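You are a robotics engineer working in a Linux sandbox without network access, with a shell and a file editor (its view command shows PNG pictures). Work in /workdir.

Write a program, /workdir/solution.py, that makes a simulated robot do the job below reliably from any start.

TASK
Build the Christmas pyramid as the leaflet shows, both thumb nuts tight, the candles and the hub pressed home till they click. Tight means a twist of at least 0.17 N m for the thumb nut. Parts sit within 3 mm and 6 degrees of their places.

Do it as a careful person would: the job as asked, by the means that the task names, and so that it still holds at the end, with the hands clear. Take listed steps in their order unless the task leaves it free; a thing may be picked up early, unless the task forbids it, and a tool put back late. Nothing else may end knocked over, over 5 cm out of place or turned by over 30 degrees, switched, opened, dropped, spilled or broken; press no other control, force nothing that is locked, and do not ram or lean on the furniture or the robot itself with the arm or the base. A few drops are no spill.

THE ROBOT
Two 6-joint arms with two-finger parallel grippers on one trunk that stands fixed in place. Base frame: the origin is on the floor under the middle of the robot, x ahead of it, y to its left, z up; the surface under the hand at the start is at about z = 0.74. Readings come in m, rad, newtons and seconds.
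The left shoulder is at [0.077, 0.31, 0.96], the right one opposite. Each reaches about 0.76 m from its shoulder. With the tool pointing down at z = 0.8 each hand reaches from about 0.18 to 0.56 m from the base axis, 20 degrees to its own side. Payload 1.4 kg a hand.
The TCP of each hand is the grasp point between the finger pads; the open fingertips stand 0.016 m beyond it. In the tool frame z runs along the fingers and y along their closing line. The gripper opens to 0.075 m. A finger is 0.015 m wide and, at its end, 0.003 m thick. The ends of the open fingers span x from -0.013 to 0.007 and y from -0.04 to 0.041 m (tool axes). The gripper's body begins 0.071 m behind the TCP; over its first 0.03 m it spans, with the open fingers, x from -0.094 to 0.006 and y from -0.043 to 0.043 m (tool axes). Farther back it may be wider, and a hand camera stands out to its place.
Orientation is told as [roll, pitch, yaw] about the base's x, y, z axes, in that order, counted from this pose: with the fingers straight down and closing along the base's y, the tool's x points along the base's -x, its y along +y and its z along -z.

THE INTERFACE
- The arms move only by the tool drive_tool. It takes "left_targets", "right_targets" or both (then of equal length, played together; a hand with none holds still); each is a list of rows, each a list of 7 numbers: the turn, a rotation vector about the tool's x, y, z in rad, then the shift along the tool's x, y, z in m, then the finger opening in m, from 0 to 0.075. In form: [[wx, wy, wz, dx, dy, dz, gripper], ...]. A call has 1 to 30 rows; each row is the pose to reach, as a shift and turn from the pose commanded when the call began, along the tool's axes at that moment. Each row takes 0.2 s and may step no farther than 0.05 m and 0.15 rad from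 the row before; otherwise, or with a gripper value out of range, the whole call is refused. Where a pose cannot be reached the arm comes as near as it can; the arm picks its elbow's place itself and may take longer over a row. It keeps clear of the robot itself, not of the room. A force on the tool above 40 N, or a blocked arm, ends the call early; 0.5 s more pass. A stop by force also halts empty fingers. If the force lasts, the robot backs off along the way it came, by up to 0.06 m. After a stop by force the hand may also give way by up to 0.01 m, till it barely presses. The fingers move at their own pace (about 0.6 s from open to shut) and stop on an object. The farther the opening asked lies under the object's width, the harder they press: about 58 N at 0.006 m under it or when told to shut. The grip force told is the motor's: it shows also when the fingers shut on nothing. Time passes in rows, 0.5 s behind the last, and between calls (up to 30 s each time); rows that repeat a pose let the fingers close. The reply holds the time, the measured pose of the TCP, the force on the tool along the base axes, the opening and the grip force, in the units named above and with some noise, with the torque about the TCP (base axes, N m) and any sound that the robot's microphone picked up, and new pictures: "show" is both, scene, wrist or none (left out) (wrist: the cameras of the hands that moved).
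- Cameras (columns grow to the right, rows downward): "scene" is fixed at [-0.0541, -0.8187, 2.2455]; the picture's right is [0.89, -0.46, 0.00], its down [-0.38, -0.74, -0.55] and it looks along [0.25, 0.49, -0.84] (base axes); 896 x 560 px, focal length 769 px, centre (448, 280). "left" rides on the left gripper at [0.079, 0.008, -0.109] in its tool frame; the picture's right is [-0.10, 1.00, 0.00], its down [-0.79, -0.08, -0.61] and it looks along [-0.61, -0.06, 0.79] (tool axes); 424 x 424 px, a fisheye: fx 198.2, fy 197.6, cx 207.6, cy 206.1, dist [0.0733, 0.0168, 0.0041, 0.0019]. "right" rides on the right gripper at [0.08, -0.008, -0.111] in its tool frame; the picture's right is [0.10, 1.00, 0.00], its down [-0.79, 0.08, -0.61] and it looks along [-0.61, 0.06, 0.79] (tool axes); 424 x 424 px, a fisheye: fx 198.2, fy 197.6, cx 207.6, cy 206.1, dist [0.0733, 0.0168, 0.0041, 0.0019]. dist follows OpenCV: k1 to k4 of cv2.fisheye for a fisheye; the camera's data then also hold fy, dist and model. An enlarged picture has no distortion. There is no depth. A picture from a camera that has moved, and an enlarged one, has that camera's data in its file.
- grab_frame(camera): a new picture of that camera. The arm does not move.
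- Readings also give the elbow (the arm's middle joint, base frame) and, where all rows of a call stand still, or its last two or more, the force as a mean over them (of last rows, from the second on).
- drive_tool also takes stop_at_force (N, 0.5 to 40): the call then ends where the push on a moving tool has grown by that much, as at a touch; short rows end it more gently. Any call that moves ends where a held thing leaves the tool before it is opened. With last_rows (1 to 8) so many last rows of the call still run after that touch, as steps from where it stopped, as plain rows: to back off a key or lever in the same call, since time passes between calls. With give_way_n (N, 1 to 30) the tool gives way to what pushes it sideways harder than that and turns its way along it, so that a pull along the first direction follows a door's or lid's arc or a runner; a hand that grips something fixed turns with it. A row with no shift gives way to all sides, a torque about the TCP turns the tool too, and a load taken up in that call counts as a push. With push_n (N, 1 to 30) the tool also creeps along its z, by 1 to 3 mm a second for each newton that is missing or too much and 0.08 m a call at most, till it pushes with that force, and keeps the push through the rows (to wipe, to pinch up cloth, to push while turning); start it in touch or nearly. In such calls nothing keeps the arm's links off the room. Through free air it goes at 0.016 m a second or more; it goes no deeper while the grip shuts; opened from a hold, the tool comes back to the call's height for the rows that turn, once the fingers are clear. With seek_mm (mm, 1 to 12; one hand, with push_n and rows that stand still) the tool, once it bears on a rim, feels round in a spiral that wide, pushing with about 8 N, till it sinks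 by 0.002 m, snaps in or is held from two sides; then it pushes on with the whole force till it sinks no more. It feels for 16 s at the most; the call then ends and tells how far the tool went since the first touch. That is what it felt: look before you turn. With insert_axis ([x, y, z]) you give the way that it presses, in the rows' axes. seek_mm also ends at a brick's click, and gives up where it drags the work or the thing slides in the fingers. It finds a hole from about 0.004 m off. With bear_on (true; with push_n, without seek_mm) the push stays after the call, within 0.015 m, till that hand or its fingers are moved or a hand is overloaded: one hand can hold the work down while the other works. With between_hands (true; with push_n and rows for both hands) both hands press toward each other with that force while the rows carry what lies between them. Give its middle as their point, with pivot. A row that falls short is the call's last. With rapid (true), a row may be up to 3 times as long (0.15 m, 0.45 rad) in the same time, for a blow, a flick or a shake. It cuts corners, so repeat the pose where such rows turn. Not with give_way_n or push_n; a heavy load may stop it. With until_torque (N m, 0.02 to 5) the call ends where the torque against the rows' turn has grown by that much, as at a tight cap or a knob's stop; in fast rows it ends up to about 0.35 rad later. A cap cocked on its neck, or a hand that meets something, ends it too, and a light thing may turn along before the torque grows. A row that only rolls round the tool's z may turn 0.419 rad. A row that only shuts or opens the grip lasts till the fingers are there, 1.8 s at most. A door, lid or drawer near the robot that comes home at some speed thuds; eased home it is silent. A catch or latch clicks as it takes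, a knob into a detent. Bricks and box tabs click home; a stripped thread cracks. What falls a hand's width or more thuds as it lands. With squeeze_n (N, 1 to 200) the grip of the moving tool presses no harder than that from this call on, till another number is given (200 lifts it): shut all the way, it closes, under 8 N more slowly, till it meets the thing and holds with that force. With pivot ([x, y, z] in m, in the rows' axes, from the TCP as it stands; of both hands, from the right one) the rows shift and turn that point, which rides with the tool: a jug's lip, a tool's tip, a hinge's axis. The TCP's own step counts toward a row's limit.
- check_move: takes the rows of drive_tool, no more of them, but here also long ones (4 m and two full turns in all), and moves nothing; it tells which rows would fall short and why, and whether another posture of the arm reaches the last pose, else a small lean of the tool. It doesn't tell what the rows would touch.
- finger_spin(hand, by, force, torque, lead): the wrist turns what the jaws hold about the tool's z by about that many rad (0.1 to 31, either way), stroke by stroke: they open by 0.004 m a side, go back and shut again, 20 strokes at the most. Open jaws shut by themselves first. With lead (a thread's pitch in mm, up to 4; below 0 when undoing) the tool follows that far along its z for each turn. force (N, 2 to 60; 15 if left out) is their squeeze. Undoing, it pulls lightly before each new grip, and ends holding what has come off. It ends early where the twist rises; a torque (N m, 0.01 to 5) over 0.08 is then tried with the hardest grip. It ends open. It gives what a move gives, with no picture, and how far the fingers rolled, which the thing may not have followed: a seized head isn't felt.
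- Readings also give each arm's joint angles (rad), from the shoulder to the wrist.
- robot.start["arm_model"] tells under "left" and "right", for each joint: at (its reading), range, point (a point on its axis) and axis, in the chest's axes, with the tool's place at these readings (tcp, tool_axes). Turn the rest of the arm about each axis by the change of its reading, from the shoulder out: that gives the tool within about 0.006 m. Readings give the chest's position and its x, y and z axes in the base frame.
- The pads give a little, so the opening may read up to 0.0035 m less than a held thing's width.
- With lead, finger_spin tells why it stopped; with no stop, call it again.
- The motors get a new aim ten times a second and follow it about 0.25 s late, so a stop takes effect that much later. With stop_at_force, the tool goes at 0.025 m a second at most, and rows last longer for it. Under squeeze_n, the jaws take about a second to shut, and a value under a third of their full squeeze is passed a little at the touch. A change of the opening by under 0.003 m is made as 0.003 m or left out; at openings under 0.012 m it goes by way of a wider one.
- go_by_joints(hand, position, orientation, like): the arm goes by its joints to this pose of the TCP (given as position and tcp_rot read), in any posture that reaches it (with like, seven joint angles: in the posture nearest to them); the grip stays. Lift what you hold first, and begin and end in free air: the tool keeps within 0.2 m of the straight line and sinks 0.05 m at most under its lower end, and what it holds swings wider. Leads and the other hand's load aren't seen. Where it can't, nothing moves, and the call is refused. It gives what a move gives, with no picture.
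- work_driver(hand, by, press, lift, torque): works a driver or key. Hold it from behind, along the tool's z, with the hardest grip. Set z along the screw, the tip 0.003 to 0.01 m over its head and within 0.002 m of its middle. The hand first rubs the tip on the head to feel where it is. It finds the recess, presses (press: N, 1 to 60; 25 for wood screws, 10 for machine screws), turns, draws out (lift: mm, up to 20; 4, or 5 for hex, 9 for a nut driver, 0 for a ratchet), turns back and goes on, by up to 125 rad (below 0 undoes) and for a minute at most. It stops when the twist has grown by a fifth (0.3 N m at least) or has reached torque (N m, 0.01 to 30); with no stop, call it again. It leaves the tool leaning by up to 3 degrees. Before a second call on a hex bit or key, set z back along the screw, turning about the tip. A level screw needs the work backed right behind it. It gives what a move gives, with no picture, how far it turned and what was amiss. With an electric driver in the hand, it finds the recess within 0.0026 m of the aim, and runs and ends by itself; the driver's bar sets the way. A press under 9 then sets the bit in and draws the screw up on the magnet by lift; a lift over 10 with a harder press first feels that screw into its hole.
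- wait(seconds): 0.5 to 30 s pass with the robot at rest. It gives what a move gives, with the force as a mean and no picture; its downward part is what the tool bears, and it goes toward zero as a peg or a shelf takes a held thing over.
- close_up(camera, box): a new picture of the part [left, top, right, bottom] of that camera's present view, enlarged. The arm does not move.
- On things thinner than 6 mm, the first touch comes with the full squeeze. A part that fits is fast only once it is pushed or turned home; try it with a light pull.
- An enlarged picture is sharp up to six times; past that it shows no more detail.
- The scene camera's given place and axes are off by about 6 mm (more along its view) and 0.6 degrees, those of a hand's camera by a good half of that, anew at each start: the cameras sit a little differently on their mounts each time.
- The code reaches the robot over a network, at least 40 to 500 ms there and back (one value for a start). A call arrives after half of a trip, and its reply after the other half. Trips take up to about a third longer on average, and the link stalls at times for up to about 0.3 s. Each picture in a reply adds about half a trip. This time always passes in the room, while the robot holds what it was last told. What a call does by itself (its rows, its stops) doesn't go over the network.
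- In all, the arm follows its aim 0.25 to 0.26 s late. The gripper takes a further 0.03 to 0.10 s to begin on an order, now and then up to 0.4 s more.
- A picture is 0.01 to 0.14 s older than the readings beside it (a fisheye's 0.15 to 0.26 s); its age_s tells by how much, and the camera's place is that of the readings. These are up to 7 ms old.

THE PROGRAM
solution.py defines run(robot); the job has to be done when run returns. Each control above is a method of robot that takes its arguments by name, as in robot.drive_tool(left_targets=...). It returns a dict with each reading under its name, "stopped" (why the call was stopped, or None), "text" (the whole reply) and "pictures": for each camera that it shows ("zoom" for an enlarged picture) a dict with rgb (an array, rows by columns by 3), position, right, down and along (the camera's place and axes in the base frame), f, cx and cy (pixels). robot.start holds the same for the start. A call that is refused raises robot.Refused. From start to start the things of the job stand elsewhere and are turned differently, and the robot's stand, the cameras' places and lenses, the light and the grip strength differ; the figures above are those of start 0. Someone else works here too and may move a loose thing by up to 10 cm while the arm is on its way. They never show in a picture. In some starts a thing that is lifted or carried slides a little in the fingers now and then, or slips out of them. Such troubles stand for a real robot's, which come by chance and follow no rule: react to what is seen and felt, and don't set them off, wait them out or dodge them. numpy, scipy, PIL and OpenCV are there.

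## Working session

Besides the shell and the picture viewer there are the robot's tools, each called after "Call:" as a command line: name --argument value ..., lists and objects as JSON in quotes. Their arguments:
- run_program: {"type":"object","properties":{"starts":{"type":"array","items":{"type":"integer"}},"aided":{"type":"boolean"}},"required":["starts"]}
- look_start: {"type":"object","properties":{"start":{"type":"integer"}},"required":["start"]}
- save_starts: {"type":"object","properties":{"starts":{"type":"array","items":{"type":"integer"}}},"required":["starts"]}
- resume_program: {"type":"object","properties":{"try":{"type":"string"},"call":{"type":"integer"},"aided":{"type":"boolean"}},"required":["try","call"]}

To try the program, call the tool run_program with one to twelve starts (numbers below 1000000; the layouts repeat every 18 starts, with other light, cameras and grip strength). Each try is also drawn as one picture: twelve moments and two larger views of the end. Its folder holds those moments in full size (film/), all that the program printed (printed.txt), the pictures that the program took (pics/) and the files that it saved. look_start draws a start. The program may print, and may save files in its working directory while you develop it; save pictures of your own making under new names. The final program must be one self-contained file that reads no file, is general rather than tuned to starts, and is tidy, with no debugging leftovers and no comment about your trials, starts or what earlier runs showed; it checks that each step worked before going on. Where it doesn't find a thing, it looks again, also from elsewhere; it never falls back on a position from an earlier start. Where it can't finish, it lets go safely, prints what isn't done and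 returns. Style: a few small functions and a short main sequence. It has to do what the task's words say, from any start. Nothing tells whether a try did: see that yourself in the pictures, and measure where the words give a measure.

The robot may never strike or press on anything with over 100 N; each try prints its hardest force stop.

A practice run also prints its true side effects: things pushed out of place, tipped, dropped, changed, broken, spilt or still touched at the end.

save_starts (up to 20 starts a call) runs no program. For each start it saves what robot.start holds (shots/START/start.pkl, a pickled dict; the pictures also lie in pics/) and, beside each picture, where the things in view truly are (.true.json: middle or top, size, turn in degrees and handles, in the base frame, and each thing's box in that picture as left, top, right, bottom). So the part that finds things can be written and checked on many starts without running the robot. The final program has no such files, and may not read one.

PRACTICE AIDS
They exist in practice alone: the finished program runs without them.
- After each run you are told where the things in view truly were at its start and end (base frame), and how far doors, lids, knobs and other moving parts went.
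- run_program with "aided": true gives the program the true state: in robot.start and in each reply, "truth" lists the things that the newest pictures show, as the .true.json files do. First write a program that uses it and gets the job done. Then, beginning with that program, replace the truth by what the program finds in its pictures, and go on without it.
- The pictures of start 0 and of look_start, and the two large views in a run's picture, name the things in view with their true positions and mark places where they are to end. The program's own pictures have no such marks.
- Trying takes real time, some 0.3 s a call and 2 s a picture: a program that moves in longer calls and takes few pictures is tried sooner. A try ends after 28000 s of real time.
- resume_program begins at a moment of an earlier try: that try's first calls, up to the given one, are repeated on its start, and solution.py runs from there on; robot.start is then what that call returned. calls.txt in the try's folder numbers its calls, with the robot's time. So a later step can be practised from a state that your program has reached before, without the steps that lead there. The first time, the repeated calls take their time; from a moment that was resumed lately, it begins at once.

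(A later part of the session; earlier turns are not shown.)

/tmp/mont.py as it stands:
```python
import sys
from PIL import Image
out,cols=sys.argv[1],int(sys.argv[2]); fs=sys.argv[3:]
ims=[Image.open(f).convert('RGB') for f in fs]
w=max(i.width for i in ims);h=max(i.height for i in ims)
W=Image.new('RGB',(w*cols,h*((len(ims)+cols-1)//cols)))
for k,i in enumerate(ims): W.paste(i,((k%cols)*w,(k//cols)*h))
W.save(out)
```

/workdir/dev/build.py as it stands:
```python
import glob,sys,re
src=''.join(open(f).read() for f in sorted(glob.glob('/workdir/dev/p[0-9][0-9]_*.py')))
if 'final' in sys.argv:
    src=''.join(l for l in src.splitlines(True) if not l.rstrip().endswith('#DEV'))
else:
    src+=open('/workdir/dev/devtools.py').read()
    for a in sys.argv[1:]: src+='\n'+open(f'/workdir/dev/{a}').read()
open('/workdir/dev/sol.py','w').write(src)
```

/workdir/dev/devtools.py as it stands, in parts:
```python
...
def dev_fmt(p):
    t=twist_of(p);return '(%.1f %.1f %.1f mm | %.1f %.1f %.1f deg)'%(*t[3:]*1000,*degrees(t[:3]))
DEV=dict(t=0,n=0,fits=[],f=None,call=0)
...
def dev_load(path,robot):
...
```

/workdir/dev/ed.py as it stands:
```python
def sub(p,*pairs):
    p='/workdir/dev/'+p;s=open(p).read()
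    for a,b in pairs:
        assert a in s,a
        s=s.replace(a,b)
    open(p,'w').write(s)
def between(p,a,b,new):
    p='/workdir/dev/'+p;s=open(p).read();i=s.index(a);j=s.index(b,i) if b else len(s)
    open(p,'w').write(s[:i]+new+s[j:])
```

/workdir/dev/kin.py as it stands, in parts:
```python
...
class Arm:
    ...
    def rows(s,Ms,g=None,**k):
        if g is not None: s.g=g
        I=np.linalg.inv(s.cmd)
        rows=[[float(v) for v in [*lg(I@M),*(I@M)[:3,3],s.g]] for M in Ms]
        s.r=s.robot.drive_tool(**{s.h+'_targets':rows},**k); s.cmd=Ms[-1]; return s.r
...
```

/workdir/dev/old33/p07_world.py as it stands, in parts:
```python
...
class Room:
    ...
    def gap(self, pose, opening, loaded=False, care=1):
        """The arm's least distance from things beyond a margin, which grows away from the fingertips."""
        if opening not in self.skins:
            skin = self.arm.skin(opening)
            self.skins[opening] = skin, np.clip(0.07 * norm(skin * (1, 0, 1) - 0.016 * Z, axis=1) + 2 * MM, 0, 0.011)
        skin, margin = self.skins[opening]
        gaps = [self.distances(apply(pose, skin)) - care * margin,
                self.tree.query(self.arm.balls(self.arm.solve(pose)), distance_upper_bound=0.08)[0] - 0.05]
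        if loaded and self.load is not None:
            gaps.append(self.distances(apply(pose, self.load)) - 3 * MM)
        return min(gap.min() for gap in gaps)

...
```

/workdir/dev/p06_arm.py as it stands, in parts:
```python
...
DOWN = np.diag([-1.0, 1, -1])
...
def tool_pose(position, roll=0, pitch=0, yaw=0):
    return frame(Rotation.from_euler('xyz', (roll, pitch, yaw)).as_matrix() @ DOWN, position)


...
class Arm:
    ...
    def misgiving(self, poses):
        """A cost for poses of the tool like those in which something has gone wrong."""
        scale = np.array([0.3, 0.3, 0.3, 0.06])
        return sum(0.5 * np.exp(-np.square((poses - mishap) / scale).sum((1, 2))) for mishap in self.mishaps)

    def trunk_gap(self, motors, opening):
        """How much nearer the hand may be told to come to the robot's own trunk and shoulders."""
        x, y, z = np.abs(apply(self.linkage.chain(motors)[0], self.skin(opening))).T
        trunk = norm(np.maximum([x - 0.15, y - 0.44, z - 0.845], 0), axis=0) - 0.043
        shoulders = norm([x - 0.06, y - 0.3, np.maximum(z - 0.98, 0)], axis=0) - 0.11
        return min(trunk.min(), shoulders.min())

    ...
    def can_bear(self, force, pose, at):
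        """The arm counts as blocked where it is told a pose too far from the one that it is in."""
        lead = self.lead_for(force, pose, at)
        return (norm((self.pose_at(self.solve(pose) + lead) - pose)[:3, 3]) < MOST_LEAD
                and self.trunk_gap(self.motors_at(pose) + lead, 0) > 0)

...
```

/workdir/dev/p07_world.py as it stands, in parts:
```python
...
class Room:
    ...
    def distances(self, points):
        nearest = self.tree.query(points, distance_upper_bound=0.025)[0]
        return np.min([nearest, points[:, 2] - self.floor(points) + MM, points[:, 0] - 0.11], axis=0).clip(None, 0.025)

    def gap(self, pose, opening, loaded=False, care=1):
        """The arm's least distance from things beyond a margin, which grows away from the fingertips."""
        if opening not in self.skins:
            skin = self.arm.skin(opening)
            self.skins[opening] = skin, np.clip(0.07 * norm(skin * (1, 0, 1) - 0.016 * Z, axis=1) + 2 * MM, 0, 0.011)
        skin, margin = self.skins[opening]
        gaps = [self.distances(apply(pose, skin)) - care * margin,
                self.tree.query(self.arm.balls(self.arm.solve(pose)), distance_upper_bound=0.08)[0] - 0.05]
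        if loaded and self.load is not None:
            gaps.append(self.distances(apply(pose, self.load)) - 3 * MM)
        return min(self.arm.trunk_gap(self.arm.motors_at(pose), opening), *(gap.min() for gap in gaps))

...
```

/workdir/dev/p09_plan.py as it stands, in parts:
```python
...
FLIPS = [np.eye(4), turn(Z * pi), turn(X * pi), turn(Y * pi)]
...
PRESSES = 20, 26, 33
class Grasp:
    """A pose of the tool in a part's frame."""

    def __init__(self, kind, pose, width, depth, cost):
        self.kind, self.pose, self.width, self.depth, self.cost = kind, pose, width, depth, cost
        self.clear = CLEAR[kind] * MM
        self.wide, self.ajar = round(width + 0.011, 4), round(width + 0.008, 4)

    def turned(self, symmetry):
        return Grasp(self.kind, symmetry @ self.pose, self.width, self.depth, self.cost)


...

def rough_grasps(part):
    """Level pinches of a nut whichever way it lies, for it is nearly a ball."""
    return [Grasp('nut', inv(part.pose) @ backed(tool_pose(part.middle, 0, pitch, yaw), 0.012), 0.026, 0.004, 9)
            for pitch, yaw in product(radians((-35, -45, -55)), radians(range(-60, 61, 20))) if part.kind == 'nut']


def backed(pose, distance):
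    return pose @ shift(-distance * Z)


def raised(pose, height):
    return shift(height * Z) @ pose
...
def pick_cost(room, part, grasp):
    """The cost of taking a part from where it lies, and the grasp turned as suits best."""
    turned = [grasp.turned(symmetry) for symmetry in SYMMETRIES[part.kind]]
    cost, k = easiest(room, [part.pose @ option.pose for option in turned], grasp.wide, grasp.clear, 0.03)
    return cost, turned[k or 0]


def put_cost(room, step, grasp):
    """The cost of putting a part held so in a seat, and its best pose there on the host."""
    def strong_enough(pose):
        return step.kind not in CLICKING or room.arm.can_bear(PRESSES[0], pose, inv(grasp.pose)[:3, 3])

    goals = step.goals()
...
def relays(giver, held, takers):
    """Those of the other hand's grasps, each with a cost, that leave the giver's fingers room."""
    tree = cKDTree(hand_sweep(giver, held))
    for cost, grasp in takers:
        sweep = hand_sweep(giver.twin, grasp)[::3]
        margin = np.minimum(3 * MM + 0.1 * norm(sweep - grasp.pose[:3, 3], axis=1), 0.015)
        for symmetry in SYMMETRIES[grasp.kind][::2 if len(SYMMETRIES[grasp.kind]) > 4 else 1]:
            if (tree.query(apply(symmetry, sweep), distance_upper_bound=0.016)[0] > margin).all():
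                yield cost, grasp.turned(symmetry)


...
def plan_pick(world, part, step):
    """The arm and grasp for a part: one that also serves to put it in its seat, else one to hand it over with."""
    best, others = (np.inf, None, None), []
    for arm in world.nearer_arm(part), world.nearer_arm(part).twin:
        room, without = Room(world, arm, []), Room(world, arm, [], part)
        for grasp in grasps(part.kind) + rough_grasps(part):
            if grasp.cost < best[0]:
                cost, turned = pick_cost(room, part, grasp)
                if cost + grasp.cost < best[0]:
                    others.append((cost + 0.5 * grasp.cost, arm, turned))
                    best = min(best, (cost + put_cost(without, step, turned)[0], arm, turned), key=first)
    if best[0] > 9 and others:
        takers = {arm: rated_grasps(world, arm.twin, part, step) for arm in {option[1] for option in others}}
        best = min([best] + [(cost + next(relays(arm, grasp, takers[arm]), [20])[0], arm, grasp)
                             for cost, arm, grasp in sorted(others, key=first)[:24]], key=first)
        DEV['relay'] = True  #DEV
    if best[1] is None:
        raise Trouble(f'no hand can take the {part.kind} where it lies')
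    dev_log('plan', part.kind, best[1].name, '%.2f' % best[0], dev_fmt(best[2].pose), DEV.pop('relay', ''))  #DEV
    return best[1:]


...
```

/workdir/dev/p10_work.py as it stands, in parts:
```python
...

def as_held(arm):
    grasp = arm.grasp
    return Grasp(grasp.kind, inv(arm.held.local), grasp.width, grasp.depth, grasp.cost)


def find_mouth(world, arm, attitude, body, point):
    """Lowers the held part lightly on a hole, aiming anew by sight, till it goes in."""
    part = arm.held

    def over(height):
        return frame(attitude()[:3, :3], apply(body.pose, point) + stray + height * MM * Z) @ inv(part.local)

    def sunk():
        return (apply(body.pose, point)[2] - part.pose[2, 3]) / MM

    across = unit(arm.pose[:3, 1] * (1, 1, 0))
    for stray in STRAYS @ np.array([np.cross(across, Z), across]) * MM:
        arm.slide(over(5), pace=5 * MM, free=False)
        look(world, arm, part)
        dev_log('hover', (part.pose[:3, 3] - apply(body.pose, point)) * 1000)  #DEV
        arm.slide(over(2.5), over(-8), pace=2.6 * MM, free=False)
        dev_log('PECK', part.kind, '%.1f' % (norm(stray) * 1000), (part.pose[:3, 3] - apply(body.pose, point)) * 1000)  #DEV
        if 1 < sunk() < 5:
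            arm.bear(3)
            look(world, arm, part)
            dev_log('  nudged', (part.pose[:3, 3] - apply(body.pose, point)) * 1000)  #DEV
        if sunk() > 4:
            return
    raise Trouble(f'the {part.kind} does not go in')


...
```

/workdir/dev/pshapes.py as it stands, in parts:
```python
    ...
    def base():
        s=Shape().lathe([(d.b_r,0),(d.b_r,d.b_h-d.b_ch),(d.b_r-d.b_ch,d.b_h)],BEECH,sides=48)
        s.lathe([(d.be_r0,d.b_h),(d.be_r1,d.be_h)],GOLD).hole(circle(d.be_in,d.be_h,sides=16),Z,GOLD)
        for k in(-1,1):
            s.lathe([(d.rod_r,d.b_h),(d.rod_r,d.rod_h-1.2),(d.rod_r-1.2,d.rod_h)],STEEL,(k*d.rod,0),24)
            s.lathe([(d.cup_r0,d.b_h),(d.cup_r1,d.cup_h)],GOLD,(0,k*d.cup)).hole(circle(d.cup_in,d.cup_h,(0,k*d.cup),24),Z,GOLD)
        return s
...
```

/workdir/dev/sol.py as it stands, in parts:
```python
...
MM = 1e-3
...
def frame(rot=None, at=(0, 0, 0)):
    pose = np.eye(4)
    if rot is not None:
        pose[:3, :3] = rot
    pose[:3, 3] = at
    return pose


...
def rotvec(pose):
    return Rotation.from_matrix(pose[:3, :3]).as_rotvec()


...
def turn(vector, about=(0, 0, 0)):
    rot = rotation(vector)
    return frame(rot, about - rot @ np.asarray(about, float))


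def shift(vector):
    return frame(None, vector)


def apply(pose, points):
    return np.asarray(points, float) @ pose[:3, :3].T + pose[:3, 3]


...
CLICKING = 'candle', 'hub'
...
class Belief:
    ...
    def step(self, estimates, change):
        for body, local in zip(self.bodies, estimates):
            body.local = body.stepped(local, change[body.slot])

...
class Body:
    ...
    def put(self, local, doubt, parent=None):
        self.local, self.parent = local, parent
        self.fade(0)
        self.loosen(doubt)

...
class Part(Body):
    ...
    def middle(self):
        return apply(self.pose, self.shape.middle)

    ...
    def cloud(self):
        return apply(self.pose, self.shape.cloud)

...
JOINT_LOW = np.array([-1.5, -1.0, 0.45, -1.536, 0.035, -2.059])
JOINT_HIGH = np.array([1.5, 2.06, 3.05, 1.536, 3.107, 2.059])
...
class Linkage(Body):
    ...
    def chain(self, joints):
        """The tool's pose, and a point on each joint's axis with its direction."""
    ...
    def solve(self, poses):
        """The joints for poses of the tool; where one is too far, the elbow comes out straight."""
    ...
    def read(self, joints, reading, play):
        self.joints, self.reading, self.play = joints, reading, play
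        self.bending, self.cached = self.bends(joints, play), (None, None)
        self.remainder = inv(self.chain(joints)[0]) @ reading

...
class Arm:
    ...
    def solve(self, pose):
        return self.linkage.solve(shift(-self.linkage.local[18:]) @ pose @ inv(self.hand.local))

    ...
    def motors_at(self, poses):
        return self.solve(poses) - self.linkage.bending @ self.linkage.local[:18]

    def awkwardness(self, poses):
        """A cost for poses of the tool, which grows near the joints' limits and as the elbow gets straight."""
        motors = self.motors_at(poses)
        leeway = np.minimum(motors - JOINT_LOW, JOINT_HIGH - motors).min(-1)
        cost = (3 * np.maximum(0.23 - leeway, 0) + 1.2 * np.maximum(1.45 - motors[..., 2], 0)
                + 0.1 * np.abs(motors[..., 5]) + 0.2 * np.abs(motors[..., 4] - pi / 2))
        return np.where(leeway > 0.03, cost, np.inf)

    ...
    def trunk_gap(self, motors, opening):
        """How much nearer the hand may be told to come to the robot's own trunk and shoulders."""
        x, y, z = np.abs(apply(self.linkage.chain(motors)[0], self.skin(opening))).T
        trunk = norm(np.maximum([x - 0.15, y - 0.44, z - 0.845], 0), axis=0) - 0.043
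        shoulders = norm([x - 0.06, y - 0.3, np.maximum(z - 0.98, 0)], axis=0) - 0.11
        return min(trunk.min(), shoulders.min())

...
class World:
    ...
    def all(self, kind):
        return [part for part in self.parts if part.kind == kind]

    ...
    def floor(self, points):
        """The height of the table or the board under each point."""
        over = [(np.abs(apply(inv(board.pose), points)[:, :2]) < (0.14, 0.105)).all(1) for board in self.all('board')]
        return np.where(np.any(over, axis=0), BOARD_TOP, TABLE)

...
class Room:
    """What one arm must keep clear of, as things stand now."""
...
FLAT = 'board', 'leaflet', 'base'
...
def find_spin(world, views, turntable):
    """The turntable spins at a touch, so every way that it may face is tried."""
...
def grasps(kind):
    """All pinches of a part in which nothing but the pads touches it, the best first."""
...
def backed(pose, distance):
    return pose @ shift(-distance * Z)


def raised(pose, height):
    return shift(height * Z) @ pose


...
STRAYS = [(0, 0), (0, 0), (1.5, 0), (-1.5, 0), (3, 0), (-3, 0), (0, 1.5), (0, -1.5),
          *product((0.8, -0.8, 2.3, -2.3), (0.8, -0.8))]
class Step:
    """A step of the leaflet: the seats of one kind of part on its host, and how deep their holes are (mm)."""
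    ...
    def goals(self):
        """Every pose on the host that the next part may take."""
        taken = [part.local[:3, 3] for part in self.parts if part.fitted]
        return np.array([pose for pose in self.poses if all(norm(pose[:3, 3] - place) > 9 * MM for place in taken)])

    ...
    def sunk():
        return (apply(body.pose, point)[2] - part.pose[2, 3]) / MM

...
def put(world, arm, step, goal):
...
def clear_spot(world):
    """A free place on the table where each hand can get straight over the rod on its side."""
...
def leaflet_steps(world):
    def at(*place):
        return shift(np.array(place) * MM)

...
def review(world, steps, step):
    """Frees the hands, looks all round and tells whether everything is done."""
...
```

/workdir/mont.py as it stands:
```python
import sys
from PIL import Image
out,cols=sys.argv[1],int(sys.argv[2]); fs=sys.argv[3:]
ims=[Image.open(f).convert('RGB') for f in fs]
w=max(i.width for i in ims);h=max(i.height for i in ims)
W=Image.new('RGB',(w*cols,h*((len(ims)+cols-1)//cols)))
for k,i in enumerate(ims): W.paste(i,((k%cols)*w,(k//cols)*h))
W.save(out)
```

```bash
cd /tmp/f; cat > q2.py <<'EOF'
exec(open('/workdir/dev/xf.py').read())
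DEV['quiet']=1
def why(w,part,arm):
    room=Room(w,arm,[]);rows=[];n=0
    for g in grasps(part.kind):
        pose=part.pose@g.pose
        ways=np.array([pose, raised(pose, .03), backed(pose, 0.015), backed(pose, g.clear)])
        if pose[2,2]>-.3: continue
        n+=1
        cost=arm.awkwardness(ways).max();tg=min(arm.trunk_gap(arm.motors_at(p),g.wide) for p in ways)
        old=arm.trunk_gap;arm.trunk_gap=lambda *a:1
        gap=min(room.gap(p,g.wide,care=.4) for p in ways);del arm.trunk_gap
        m=arm.motors_at(ways);lee=np.minimum(m-JOINT_LOW,JOINT_HIGH-m).min(0)
        rows.append((min(tg,gap,(lee.min()-.03)*.05),tg,gap,lee,g.cost,pose))
    rows.sort(key=lambda r:-r[0]);print(arm.name,part.kind,part.middle*1000,'x',part.pose[:3,0],'z',part.pose[:3,2],n)
    for r in rows[:4]: print('   trunk %.0f gap %.1f lee'%(r[1]*1000,r[2]*1000),r[3],'gc %.1f'%r[4],'z',r[5][:3,2],'x',r[5][:3,0])
def near(w,x,y): return min(w.parts,key=lambda p:norm(p.middle[:2]-np.array([x,y])*MM)+(p.kind in FLAT))
for s,x,y in [(9,349,-112),(9,330,-302),(8,295,-180),(13,268,-354)]:
    w=dev_load('/tmp/f/w%02d.pkl'%s,None);w.base.local=clear_spot(w);p=near(w,x,y)
    points = p.cloud[p.shape.cloud[:, 2] > - 0.5 * MM];sunk = w.floor(points) - points[:, 2];p.local = shift(sunk[sunk < 5 * MM].max(initial=0) * Z) @ p.local
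    for st in leaflet_steps(w)[1:-1]:
        for q in st.parts: q.put(st.goals()[0],np.zeros(6),st.host);q.fitted=True
    print(s,w.base.pose[:3,3])
    for arm in w.arms: why(w,p,arm)
EOF
python3 q2.py; cd /workdir; python3 mont.py /tmp/m.png 3 shots/8/pics/000_scene.png shots/9/pics/000_scene.png shots/13/pics/000_scene.png
```

```text
9 [0.35 0.04 0.74]
left vane [ 348.6  -111.52  762.55] x [-0.01 -1.   -0.  ] z [-0.01 -0.    1.  ] 68
   trunk 108 gap -1.9 lee [0.54 0.89 0.31 0.29 1.5  1.52] gc 0.3 z [ 0.01  0.   -1.  ] x [0.01 1.   0.  ]
   trunk 108 gap -2.1 lee [0.54 0.9  0.3  0.28 1.5  1.52] gc 0.7 z [ 0.01  0.   -1.  ] x [0.01 1.   0.  ]
   trunk 108 gap -2.7 lee [0.54 0.89 0.32 0.31 1.5  1.52] gc 0.0 z [ 0.01  0.   -1.  ] x [0.01 1.   0.  ]
   trunk 109 gap -3.8 lee [0.66 1.3  1.19 1.14 1.14 1.44] gc 0.5 z [-0.   -0.5  -0.87] x [ 0.01  0.87 -0.5 ]
right vane [ 348.6  -111.52  762.55] x [-0.01 -1.   -0.  ] z [-0.01 -0.    1.  ] 68
   trunk 112 gap 4.4 lee [1.09 1.35 0.76 1.35 0.83 0.96] gc 1.5 z [ 0.01  0.71 -0.71] x [-0.   -0.71 -0.71]
   trunk 112 gap 3.9 lee [1.09 1.36 0.76 1.37 0.83 0.96] gc 1.1 z [ 0.01  0.71 -0.71] x [-0.   -0.71 -0.71]
   trunk 112 gap 1.3 lee [1.09 1.37 0.75 1.38 0.83 0.97] gc 0.8 z [ 0.01  0.71 -0.71] x [-0.   -0.71 -0.71]
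   trunk 112 gap 4.3 lee [1.07 1.37 0.87 1.03 1.32 0.03] gc 1.0 z [ 0.01  0.26 -0.97] x [0.01 0.97 0.26]
9 [0.35 0.04 0.74]
left vane [ 330.28 -301.57  750.67] x [0.97 0.25 0.  ] z [ 0.18 -0.68 -0.71] 82
   trunk 19 gap -0.5 lee [0.37 0.89 0.74 1.42 1.09 0.4 ] gc 2.2 z [-0.08 -0.72 -0.69] x [ 0.98  0.07 -0.18]
   trunk 4 gap -0.6 lee [0.34 0.91 0.77 1.44 1.11 0.42] gc 2.4 z [-0.08 -0.72 -0.69] x [ 0.98  0.07 -0.18]
   trunk 44 gap -1.4 lee [0.46 0.8  0.53 1.21 0.77 0.26] gc 2.2 z [-0.33 -0.71 -0.62] x [ 0.93 -0.12 -0.35]
   trunk 29 gap -1.4 lee [0.43 0.82 0.59 1.26 0.79 0.29] gc 2.4 z [-0.33 -0.71 -0.62] x [ 0.93 -0.12 -0.35]
right vane [ 330.28 -301.57  750.67] x [0.97 0.25 0.  ] z [ 0.18 -0.68 -0.71] 82
   trunk -2 gap 0.5 lee [0.97 1.41 0.85 0.87 0.75 1.68] gc 2.2 z [ 0.18 -0.68 -0.71] x [-0.97 -0.25 -0.  ]
   trunk 16 gap -4.0 lee [1.04 1.25 1.07 0.54 0.82 1.56] gc 2.4 z [-0.08 -0.72 -0.69] x [-0.98 -0.07  0.18]
   trunk 17 gap -8.6 lee [1.06 1.24 1.06 0.57 0.82 1.58] gc 1.2 z [-0.08 -0.72 -0.69] x [-0.98 -0.07  0.18]
   trunk 17 gap -8.6 lee [1.06 1.24 1.06 0.57 0.82 1.58] gc 1.5 z [-0.08 -0.72 -0.69] x [-0.98 -0.07  0.18]
8 [ 0.36 -0.01  0.74]
left vane [ 295.25 -179.87  754.54] x [ 0.99  0.14 -0.03] z [-0.05  0.53  0.85] 68
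   trunk -4 gap -2.8 lee [0.42 1.25 1.26 1.31 1.09 0.08] gc 1.5 z [-0.21 -0.55 -0.81] x [ 0.97  0.   -0.25]
   trunk -4 gap -1.7 lee [0.42 1.28 1.25 1.3  1.09 0.08] gc 1.0 z [-0.21 -0.55 -0.81] x [ 0.97  0.   -0.25]
   trunk -4 gap -2.7 lee [0.42 1.27 1.26 1.3  1.09 0.08] gc 0.6 z [-0.21 -0.55 -0.81] x [ 0.97  0.   -0.25]
   trunk -4 gap -3.5 lee [0.42 1.26 1.26 1.31 1.09 0.08] gc 0.3 z [-0.21 -0.55 -0.81] x [ 0.97  0.   -0.25]
right vane [ 295.25 -179.87  754.54] x [ 0.99  0.14 -0.03] z [-0.05  0.53  0.85] 68
   trunk -12 gap -9.9 lee [ 0.62  1.41  1.02  0.39  1.35 -0.26] gc 1.0 z [-0.21 -0.55 -0.81] x [ 0.97  0.   -0.25]
   trunk -12 gap -10.7 lee [ 0.62  1.4   1.01  0.4   1.35 -0.26] gc 0.6 z [-0.21 -0.55 -0.81] x [ 0.97  0.   -0.25]
   trunk -12 gap -11.3 lee [ 0.63  1.4   1.    0.42  1.35 -0.26] gc 0.3 z [-0.21 -0.55 -0.81] x [ 0.97  0.   -0.25]
   trunk -11 gap -12.3 lee [ 0.63  1.39  1.    0.42  1.34 -0.27] gc 1.5 z [-0.21 -0.55 -0.81] x [ 0.97  0.   -0.25]
13 [ 0.33 -0.06  0.74]
left vane [ 268.09 -354.3   755.67] x [ 1.   -0.07 -0.03] z [0.07 0.57 0.82] 68
   trunk -13 gap 4.4 lee [ 0.34  0.52 -0.2   0.37  0.75 -0.05] gc 1.2 z [-0.56 -0.46 -0.69] x [ 0.83 -0.35 -0.44]
   trunk -14 gap 4.3 lee [ 0.39  0.49 -0.2   0.55  0.96  0.92] gc 1.0 z [-0.33 -0.53 -0.78] x [-0.94  0.22  0.24]
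   trunk -14 gap 4.4 lee [ 0.34  0.52 -0.2   0.38  0.75 -0.04] gc 0.8 z [-0.56 -0.46 -0.69] x [ 0.83 -0.35 -0.44]
   trunk -15 gap 3.9 lee [ 0.34  0.51 -0.2   0.39  0.75 -0.04] gc 1.7 z [-0.56 -0.46 -0.69] x [ 0.83 -0.35 -0.44]
right vane [ 268.09 -354.3   755.67] x [ 1.   -0.07 -0.03] z [0.07 0.57 0.82] 68
   trunk -0 gap 4.3 lee [1.3  1.41 0.86 0.61 1.05 1.61] gc 1.0 z [-0.33 -0.53 -0.78] x [-0.94  0.22  0.24]
   trunk -3 gap 4.2 lee [1.31 1.41 0.86 0.62 1.05 1.61] gc 0.6 z [-0.33 -0.53 -0.78] x [-0.94  0.22  0.24]
   trunk -5 gap 2.1 lee [1.31 1.4  0.85 0.64 1.04 1.62] gc 0.3 z [-0.33 -0.53 -0.78] x [-0.94  0.22  0.24]
   trunk 30 gap -3.4 lee [ 1.34  1.25  1.02  0.13  1.29 -0.51] gc 1.5 z [-0.75 -0.35 -0.56] x [ 0.66 -0.46 -0.6 ]
```

View /tmp/m.png

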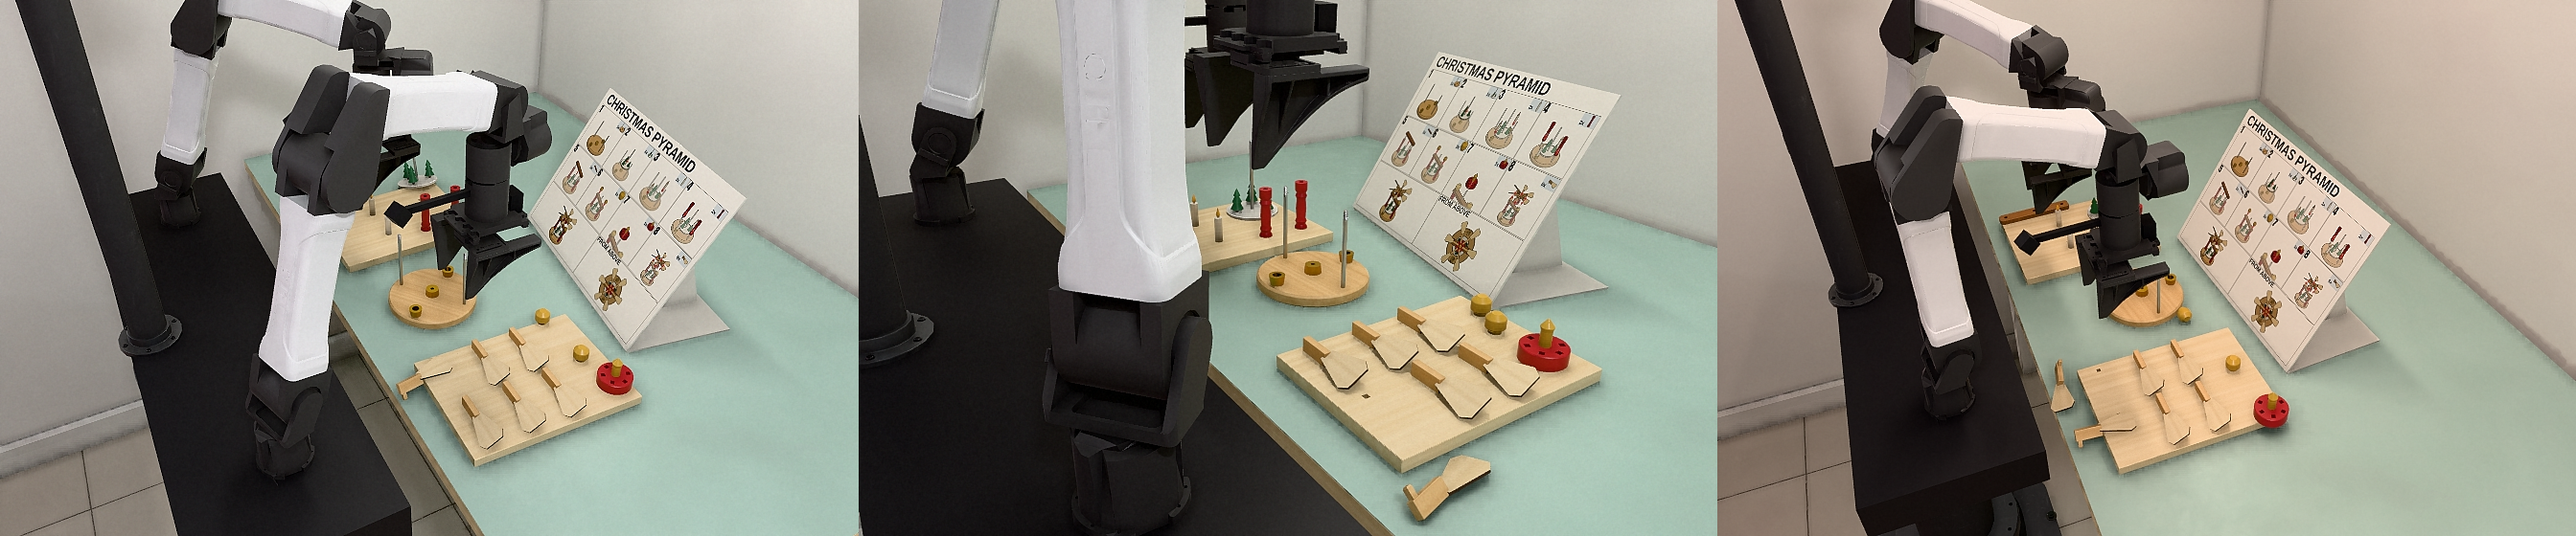

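```bash
cd /workdir/runs; sed -n '1864,1876p' 033_start44/dev.log | cut -c1-330; grep SAVED 033_start44/dev.log | tail -12 | tr '\n' ';'; echo;  sed -n '2246,2258p' 033_start49/dev.log | cut -c1-330; grep SAVED 033_start49/dev.log | tail -16 | tr '\n' ';'; grep SAVED 033_start45/dev.log | tail -9 | tr '\n' ';'; tail -3 033_start44/calls.txt | cut -c1-300
```

```text
1627      miss [ 1. -1. -1. -1.  4. -5.] [ 1.  1.  1. -1.  1. -1.] [-1.06  0.04 -0.32]
1627 ACCEPT True vane 0.71 [ 299.24 -173.81  754.96] [-0.04  0.52  0.85] 0.71/32 0.49/152 0.35/0 0.35/0
1627 see v183 
1627 see v184 
1627 plan vane left 2.45 (20.8 0.0 22.1 mm | 178.5 -0.0 23.5 deg) 
1627 travel right 0 [4. 4.]
1632   drive r 15  at [ 276.2 -420.7  985.7] aim-at [-2.62 -1.69  7.49] F [0.0, 0.5, -2.6] w 74.9 0.0 
1632      miss [-5.  5. -6.  8. -8. -5.] [-1. -1. -1.  1.  1. -1.] [ 0.13 -0.07 -0.52]
1632 travel left 4 [4.   3.95]
1640   drive l 46  at [445.4 -38.  974. ] aim-at [-171.95 -119.98 -171.64] F [0.2, 0.1, 2.3] w 19.1 0.0 
1643   drive l 46  at [ 278.8 -179.   843.9] aim-at [ -5.35  21.02 -41.54] F [0.6, 0.0, 3.1] w 19.1 0.1  left hand out of reach, approached as far as the arm can: row 12 (row 12: the arm would meet the robot's body; short by 0.014 m and 0.017 rad)
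1643 TROUBLE the left hand was stopped: out of reach
1644   drive l 1 {'pin': 1} at [ 278.9 -179.1  844.1] aim-at [-0.1  0.1 -0.2] F [-0.4, 3.2, -0.5] w 19.1 0.2 
1161 SAVED call 663 nut;1200 SAVED call 685 hub;1308 SAVED call 746 recovered;1360 SAVED call 769 vane;1403 SAVED call 791 vane;1460 SAVED call 823 vane;1512 SAVED call 850 vane;1605 SAVED call 902 vane;1726 SAVED call 965 recovered;1840 SAVED call 1026 recovered;1958 SAVED call 1088 recovered;2075 SAVED call 1150 recovered;
1955      miss [ 2. -6.  1. -0. -0. -2.] [-1.  1.  1. -1. -1.  1.] [-0.27 -0.4  -0.8 ]
1955 ACCEPT True vane 0.66 [ 267.78 -356.04  756.63] [0.09 0.58 0.81] 0.66/36 0.48/148 0.30/0 0.31/0
1955 see v198 
1955 see v199 
1955 plan vane left 3.34 (20.8 0.0 22.1 mm | 178.5 -0.0 23.5 deg) 
1955 travel right 0 [4. 4.]
1959   drive r 12  at [ 261.3 -416.2  988.7] aim-at [-0.53  0.37  4.58] F [-0.2, 1.2, -1.6] w 75.1 0.2 
1959      miss [ 3.  1.  5. -3.  3.  2.] [-1. -1. -1.  1. -1. -1.] [ 0.3  -0.49  1.48]
1959 travel left 2 [4. 4.]
1966   drive l 47  at [ 467.9 -112.6  931.7] aim-at [-226.11 -209.79 -133.66] F [-5.9, 7.2, -1.3] w 20.1 0.0 
1969   drive l 47  at [ 245.  -340.   868.6] aim-at [ -3.21  17.61 -70.56] F [2.6, -6.3, 2.2] w 20.1 0.1  left hand out of reach, approached as far as the arm can: row 12 (row 12: the arm would meet the robot's body; short by 0.006 m and 0.0 rad)
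1969 TROUBLE the left hand was stopped: out of reach
1970   drive l 1 {'pin': 1} at [ 245.7 -339.7  869. ] aim-at [-0.7 -0.3 -0.4] F [1.5, -4.7, 0.5] w 20.1 0.0 
1344 SAVED call 798 nut;1387 SAVED call 821 hub;1466 SAVED call 856 vane;1639 SAVED call 964 recovered;1742 SAVED call 1028 recovered;1780 SAVED call 1050 vane;1820 SAVED call 1072 vane;1881 SAVED call 1097 vane;1921 SAVED call 1119 vane;2050 SAVED call 1190 recovered;2240 SAVED call 1301 recovered;2402 SAVED call 1401 recovered;2523 SAVED call 1462 recovered;2647 SAVED call 1523 recovered;2782 SAVED call 1595 recovered;2887 SAVED call 1642 vane;842 SAVED call 588 recovered;880 SAVED call 610 nut;1186 SAVED call 809 hub;1265 SAVED call 849 vane;1310 SAVED call 872 vane;1432 SAVED call 934 vane;1486 SAVED call 959 vane;1570 SAVED call 1011 vane;1624 SAVED call 1043 vane;1156 2100.3 s drive_tool
1157 2107.7 s drive_tool
1158 2110.9 s drive_tool
```

```bash
cd /tmp/f; cat > q3.py <<'EOF'
exec(open('/workdir/dev/xf.py').read())
DEV['quiet']=1
for f,xy,stop in (('033_start44/w0965.pkl',(299,-174),(278.8,-179,843.9)),('033_start49/w1190.pkl',(268,-356),(245,-340,868.6))):
    w=dev_load('/workdir/runs/'+f,None);p=min(w.all('vane'),key=lambda p:norm(p.middle[:2]-np.array(xy)*MM));arm=w.left
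    g=min(grasps('vane'),key=lambda g:norm(g.pose[:3,3]-np.array([20.8,0,22.1])*MM)+norm(rotvec(inv(g.pose)@turn(radians([178.5,0,23.5])))))
    print(p.middle,p.pose[:3,2],dev_fmt(g.pose))
    P=p.pose@g.pose
    for d in (0,.015,.036): print(d,backed(P,d)[:3,3]*1000,arm.trunk_gap(arm.motors_at(backed(P,d)),g.wide))
    T=arm.linkage.chain(arm.motors_at(backed(P,.036)))[0];T[:3,3]=np.array(stop)*MM
    print('stop',arm.trunk_gap(arm.linkage.solve(T),g.wide),T[:3,:3].T)
EOF
python3 q3.py
```

```text
[ 0.3  -0.17  0.76] [-0.04  0.53  0.85] (20.8 0.0 22.1 mm | 178.5 -0.0 23.5 deg)
0 [ 276.84 -167.96  769.66] -0.03521555060297883
0.015 [ 272.4  -160.86  782.1 ] -0.03975936677152046
0.036 [ 266.18 -150.91  799.52] -0.043
stop -0.02971284728616696 [[ 0.94  0.24  0.23]
 [ 0.09 -0.85  0.53]
 [ 0.32 -0.48 -0.82]]
[ 0.27 -0.36  0.76] [0.08 0.58 0.81] (20.8 0.0 22.1 mm | 178.5 -0.0 23.5 deg)
0 [ 247.37 -346.6   770.04] -0.043
0.015 [ 244.62 -337.92  781.96] -0.043
0.036 [ 240.77 -325.76  798.65] -0.043
stop -0.038629510064914205 [[ 0.98  0.12  0.13]
 [ 0.02 -0.81  0.59]
 [ 0.18 -0.58 -0.79]]
```

```bash
cd /workdir/dev; cat > /tmp/e2.py <<'EOF'
from ed import *
sub('p06_arm.py',("axis=0) - 0.043","axis=0) - 0.035"),("axis=0) - 0.11\n","axis=0) - 0.1\n"),
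("lead, 0) > 0)","lead, 0) > 5 * MM)"),("sum(0.5 * np.exp(-np.square((poses - mishap)","sum(np.exp(-np.square((poses - mishap)"))
sub('p07_world.py',("""        gaps = [self.distances(apply(pose, skin)) - care * margin,
""","""        gaps = [self.distances(apply(pose, skin)) - care * margin,
                self.arm.trunk_gap(self.arm.motors_at(pose), opening) - care * 0.011,
"""),("min(self.arm.trunk_gap(self.arm.motors_at(pose), opening), *(gap.min() for gap in gaps))","min(gap.min() for gap in gaps)"))
between('p09_plan.py','def rough_grasps','def backed','''def rough_grasps(part):
    """Pinches for awkward places: of a vane's blade by its edges, and level ones of a nut, which is nearly a ball."""
    if part.kind == 'vane':
        blade = shift((0.0789, 0, 0.012)) @ turn(X * pi / 6)
        return [Grasp('vane', blade @ flip @ backed(frame(DOWN), 0.016 - depth), 0.04, depth, 4 - depth / MM, False)
                for flip, depth in product(FLIPS, (MM, 0.4 * MM))]
    return [Grasp('nut', inv(part.pose) @ backed(tool_pose(part.middle, 0, pitch, yaw), 0.012), 0.026, 0.004, 9)
            for pitch, yaw in product(radians((-35, -45, -55)), radians(range(-60, 61, 20))) if part.kind == 'nut']


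''')
sub('p09_plan.py',
('''    """A pose of the tool in a part's frame."""

    def __init__(self, kind, pose, width, depth, cost):
        self.kind, self.pose, self.width, self.depth, self.cost = kind, pose, width, depth, cost
''','''    """A pose of the tool in a part's frame; a firm grasp serves to put the part in its seat."""

    def __init__(self, kind, pose, width, depth, cost, firm=True):
        self.kind, self.pose, self.width, self.depth, self.cost, self.firm = kind, pose, width, depth, cost, firm
'''),
("""    def turned(self, symmetry):
        return Grasp(self.kind, symmetry @ self.pose, self.width, self.depth, self.cost)
""","""    def at(self, pose):
        return Grasp(self.kind, pose, self.width, self.depth, self.cost, self.firm)
"""),
("[grasp.turned(symmetry) for","[grasp.at(symmetry @ grasp.pose) for"),("yield cost, grasp.turned(symmetry)","yield cost, grasp.at(symmetry @ grasp.pose)"),
("""    def strong_enough(pose):
        return step.kind not in CLICKING or room.arm.can_bear(PRESSES[0], pose, inv(grasp.pose)[:3, 3])
""","""    def strong_enough(pose):
        return room.arm.can_bear(PRESSES[0], pose, inv(grasp.pose)[:3, 3]) if step.kind in CLICKING else grasp.firm
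"""),
("    if best[0] > 9 and others:","    if best[0] > 3.5 and others:"),
("(cost + next(relays(arm, grasp, takers[arm]), [20])[0], arm, grasp)","(cost + 1.5 + next(relays(arm, grasp, takers[arm]), [20])[0], arm, grasp)"))
between('p10_work.py','def as_held','def find_mouth','''def as_held(arm):
    return arm.grasp.at(inv(arm.held.local))


''')
EOF
PYTHONPATH=/workdir/dev python3 /tmp/e2.py && python3 build.py && cd /tmp/f && export PYTHONPATH=$PYTHONPATH:/workdir/dev && sed -i 's/out+=" %s%.1f"/XX/; s/out+=. %s%.1f.%(arm.name\[0\],arm.awkwardness(part.pose@g.pose))/out+=" %s%.1f"%(arm.name[0],arm.awkwardness(part.pose@g.pose))+" BLADE"*(not g.firm)/' p.py && (cd A; python3 ../p.py 8 9 1 > ../a.txt 2>&1 & cd B; python3 ../p.py 13 2 > ../b.txt 2>&1; wait); sleep 45; cat a.txt b.txt
```

```text
start 8 spot [362. -12.] base(405,-5|0) r0.0 put 0.1 1s 
   vane(295,-180|32) r0.0 BLADE >l put 1.9 9s
start 9 spot [350.  36.] base(477,105|0) l0.1 put 0.1 0s 
   vane(330,-302|136) r0.2 >l put 0.9 2s
start 1 spot [362.   8.] base(542,30|0) r1.5 put 0.1 0s 
   vane(618,-177|11) r1.0 >l >r put 1.0 5s
start 13 spot [330. -56.] base(437,-75|0) r0.1 put 0.1 1s 
   nut(489,-156|90) r0.1 >l put 0.7 16s | r0.1 >l put 0.8 15s | l0.7 put 1.1 1s | r0.1 put 1.5 0s | r0.0 put 1.4 0s | r0.2 put 1.4 0s | r0.4 put 1.5 1s 
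   nut(489,-156|90) r0.4 put 1.5 1s 
   vane(231,-237|163) r0.3 >l put 0.5 4s 
   vane(268,-354|35) r0.1 put 1.4 1s
start 2 spot [350.  36.] base(443,51|0) l0.1 put 0.1 1s 
   hub(626,-296|28) r0.0 put 1.6 0s 
   vane(322,-78|161) r0.1 >l put 0.3 5sbash: cd: B: No such file or directory
```

```bash
cd /workdir/dev; python3 build.py && cp sol.py ../solution.py
```

```text
(no output)
```

Call:
run_program --starts '[62,67]'

```text
start 62: the program ran to its end; ended at 1446 s after 928 calls; force stops 0; side effects: none; picture: runs/035_start62/film.png
truly, at the start (base frame, m): pyramid base middle [0.415, 0.01, 0.802], turned 126.0 degrees; turntable middle [0.565, 0.392, 0.807], turned 79.0 degrees; column middle [0.497, 0.2, 0.789], turned -90.0 degrees; column middle [0.563, 0.2, 0.789], turned -90.0 degrees; cross bar middle [0.344, 0.323, 0.761], turned -105.0 degrees; vane middle [0.31, -0.167, 0.754], turned 10.0 degrees; vane middle [0.337, -0.289, 0.762], turned -92.0 degrees; vane middle [0.409, -0.19, 0.762], turned -92.0 degrees; vane middle [0.405, -0.292, 0.762], turned -92.0 degrees; vane middle [0.477, -0.193, 0.762], turned -92.0 degrees; vane middle [0.473, -0.295, 0.762], turned -92.0 degrees; thumb nut middle [0.542, -0.143, 0.768], turned 49.0 degrees; battery candle middle [0.425, 0.3, 0.776], turned -90.0 degrees; thumb nut middle [0.546, -0.245, 0.768], turned -90.0 degrees; battery candle middle [0.425, 0.22, 0.776], turned -90.0 degrees; vane hub middle [0.56, -0.311, 0.781], turned -23.0 degrees
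truly, at the end (base frame, m): pyramid base middle [0.378, 0.002, 0.802], turned 77.0 degrees; turntable middle [0.378, 0.002, 0.825], turned -178.0 degrees; column middle [0.392, 0.063, 0.799], turned -133.0 degrees; column middle [0.365, -0.058, 0.799], turned -113.0 degrees; cross bar middle [0.378, 0.003, 0.847], turned 77.0 degrees; vane middle [0.41, -0.049, 0.903], turned -59.0 degrees; vane middle [0.439, 0.004, 0.903], turned 1.0 degrees; vane middle [0.349, -0.051, 0.903], turned -119.0 degrees; thumb nut middle [0.392, 0.063, 0.864], turned -149.0 degrees; battery candle middle [0.439, -0.012, 0.791], turned -141.0 degrees; thumb nut middle [0.364, -0.058, 0.864], turned -103.0 degrees; battery candle middle [0.318, 0.016, 0.791], turned 119.0 degrees; vane hub middle [0.378, 0.002, 0.905], turned -179.0 degrees; parts board middle [0.444, -0.242, 0.748], turned -92.0 degrees; parts board middle [0.455, 0.26, 0.748], turned -90.0 degrees
Setback: the hub is not seen where it should be.
The pyramid is built.

start 67: the program ran to its end; ended at 2522 s after 1663 calls; force stops 0; side effects: none; picture: runs/035_start67/film.png
truly, at the start (base frame, m): pyramid base middle [0.436, -0.073, 0.802], turned -82.0 degrees; turntable middle [0.463, 0.201, 0.813], turned -89.0 degrees; column middle [0.427, 0.095, 0.789], turned -89.0 degrees; column middle [0.493, 0.096, 0.789], turned -89.0 degrees; cross bar middle [0.315, 0.253, 0.761], turned -178.0 degrees; vane middle [0.232, -0.234, 0.751], turned -100.0 degrees; vane middle [0.269, -0.35, 0.754], turned -4.0 degrees; vane middle [0.367, -0.27, 0.762], turned -90.0 degrees; vane middle [0.367, -0.372, 0.762], turned -90.0 degrees; vane middle [0.435, -0.27, 0.762], turned -90.0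 degrees; vane middle [0.435, -0.372, 0.762], turned -90.0 degrees; thumb nut middle [0.488, -0.153, 0.752], turned -1.0 degrees; battery candle middle [0.353, 0.194, 0.776], turned -89.0 degrees; thumb nut middle [0.508, -0.307, 0.768], turned -90.0 degrees; battery candle middle [0.354, 0.114, 0.776], turned -89.0 degrees; vane hub middle [0.519, -0.417, 0.781], turned 70.0 degrees
truly, at the end (base frame, m): pyramid base middle [0.335, -0.057, 0.802], turned -108.0 degrees; turntable middle [0.335, -0.056, 0.825], turned 173.0 degrees; column middle [0.316, -0.115, 0.799], turned -163.0 degrees; cross bar middle [0.334, -0.057, 0.847], turned 72.0 degrees; vane middle [0.313, 0.0, 0.903], turned 112.0 degrees; vane middle [0.275, -0.048, 0.903], turned 172.0 degrees; vane middle [0.51, -0.117, 0.751], turned 16.0 degrees; vane middle [0.372, -0.009, 0.903], turned 52.0 degrees; vane middle [0.358, -0.112, 0.903], turned -68.0 degrees; vane middle [0.395, -0.065, 0.903], turned -8.0 degrees; thumb nut middle [0.316, -0.115, 0.864], turned -24.0 degrees; battery candle middle [0.394, -0.076, 0.791], turned -144.0 degrees; thumb nut middle [0.355, 0.002, 0.864], turned 107.0 degrees; battery candle middle [0.276, -0.037, 0.791], turned -146.0 degrees; vane hub middle [0.335, -0.056, 0.905], turned -68.0 degrees; parts board middle [0.405, -0.32, 0.748], turned -90.0 degrees
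Setback: the vane is not seen in its seat.
Setback: no hand can take the vane where it lies.
Setback: the left hand has no free way.
Setback: no hand can take the vane where it lies.
Setback: the left hand has no free way.
Setback: the left hand has no free way.
Setback: the left hand has no free way.
Setback: the left hand has no free way.
Setback: no hand can take the vane where it lies.
Setback: no hand can take the vane where it lies.
Setback: the left hand has no free way.
Setback: the left hand has no free way.
Setback: no hand can take the vane where it lies.
Not done: vane
```

```bash
cd /workdir/runs; grep -n "TROUBLE\|plan vane\|HAND OVER\|SET DOWN\|JUDGE vane\|GET CLEAR\|SAVED\|PECK vane" 035_start67/dev.log | sed -n '14,200p' | cut -c1-170
```

```text
1404:1024 plan vane right 3.43 (33.2 0.0 -4.2 mm | 0.0 -45.0 0.0 deg) True
1424:1044 HAND OVER (13.2 -0.0 18.1 mm | -173.9 0.0 46.6 deg)
1461:1085 PECK vane 0.0 [ 1.56 -1.14 -0.11]
1468:1089 PECK vane 0.0 [ 0.07  0.39 -7.58]
1477:1094 JUDGE vane (0.1 -0.4 1.0 mm | -0.2 2.9 -0.1 deg) True
1479:1094 SAVED call 678 vane
1493:1111 plan vane right 0.49 (8.0 0.0 19.5 mm | 0.0 180.0 0.0 deg) 
1522:1131 PECK vane 0.0 [ 1.87  1.44 -3.95]
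1534:1138 JUDGE vane (0.3 1.1 6.4 mm | 0.9 -0.3 0.1 deg) False
1536:1138 TROUBLE the vane is not seen in its seat 
1623:1208 SAVED call 767 stock
1634:1224 plan vane right 0.39 (8.0 0.0 19.5 mm | 0.0 180.0 0.0 deg) 
1663:1243 PECK vane 0.0 [ 1.94  1.46 -0.85]
1670:1246 PECK vane 0.0 [ 0.04  0.11 -8.11]
1679:1250 JUDGE vane (0.4 0.2 -0.4 mm | -0.9 1.8 0.2 deg) True
1681:1250 SAVED call 793 vane
1692:1263 plan vane right 14.90 (11.2 0.0 23.1 mm | -0.0 -165.0 -0.0 deg) True
1711:1277 HAND OVER (33.2 0.0 -4.2 mm | 0.0 -45.0 0.0 deg)
1739:1308 HAND OVER (10.7 -0.0 19.1 mm | -178.5 0.0 23.5 deg)
1775:1341 PECK vane 0.0 [ 0.5   0.88 -7.85]
1784:1345 JUDGE vane (0.0 0.4 1.2 mm | 0.4 2.4 0.5 deg) True
1786:1345 SAVED call 842 vane
1816:1376 plan vane right 0.49 (5.3 0.0 19.1 mm | 0.0 165.0 0.0 deg) 
1846:1400 PECK vane 0.0 [ 0.75 -0.06 -1.01]
1856:1406 PECK vane 0.0 [-0.51 -0.27 -8.26]
1865:1410 JUDGE vane (0.1 -0.1 -0.0 mm | -0.1 2.4 -0.1 deg) True
1867:1410 SAVED call 881 vane
1878:1422 plan vane right 0.57 (5.3 0.0 19.1 mm | 0.0 165.0 0.0 deg) 
1907:1442 PECK vane 0.0 [-0.04  0.04 -8.3 ]
1916:1446 JUDGE vane (0.3 0.0 -0.1 mm | -0.2 2.0 0.0 deg) True
1918:1446 SAVED call 904 vane
1931:1469 TROUBLE no hand can take the vane where it lies 
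2016:1541 SAVED call 973 stock
2028:1558 plan vane left 24.95 (11.4 -0.0 -7.6 mm | -23.5 0.0 178.5 deg) True
2032:1564 TROUBLE the left hand has no free way 
2114:1632 SAVED call 1041 stock
2126:1653 TROUBLE no hand can take the vane where it lies 
2211:1724 SAVED call 1109 stock
2224:1751 plan vane left 4.86 (24.0 -0.0 -8.0 mm | -0.0 0.0 180.0 deg) True
2228:1757 TROUBLE the left hand has no free way 
2310:1825 SAVED call 1178 stock
2323:1852 plan vane left 25.04 (11.4 -0.0 -7.6 mm | -23.5 0.0 178.5 deg) True
2327:1859 TROUBLE the left hand has no free way 
2409:1926 SAVED call 1247 stock
2422:1955 plan vane left 25.04 (11.4 -0.0 -7.6 mm | -23.5 0.0 178.5 deg) True
2426:1962 TROUBLE the left hand has no free way 
2508:2029 SAVED call 1316 stock
2520:2047 plan vane left 25.02 (11.4 -0.0 -7.6 mm | -23.5 0.0 178.5 deg) True
2524:2053 TROUBLE the left hand has no free way 
2606:2121 SAVED call 1384 stock
2618:2138 TROUBLE no hand can take the vane where it lies 
2703:2209 SAVED call 1452 stock
2716:2235 TROUBLE no hand can take the vane where it lies 
2801:2307 SAVED call 1521 stock
2813:2325 plan vane left 25.01 (11.4 -0.0 -7.6 mm | -23.5 0.0 178.5 deg) True
2817:2331 TROUBLE the left hand has no free way 
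2899:2400 SAVED call 1589 stock
2910:2416 plan vane left 25.15 (11.4 -0.0 -7.6 mm | -23.5 0.0 178.5 deg) True
2914:2422 TROUBLE the left hand has no free way 
2996:2490 SAVED call 1656 stock
3009:2517 TROUBLE no hand can take the vane where it lies 
```

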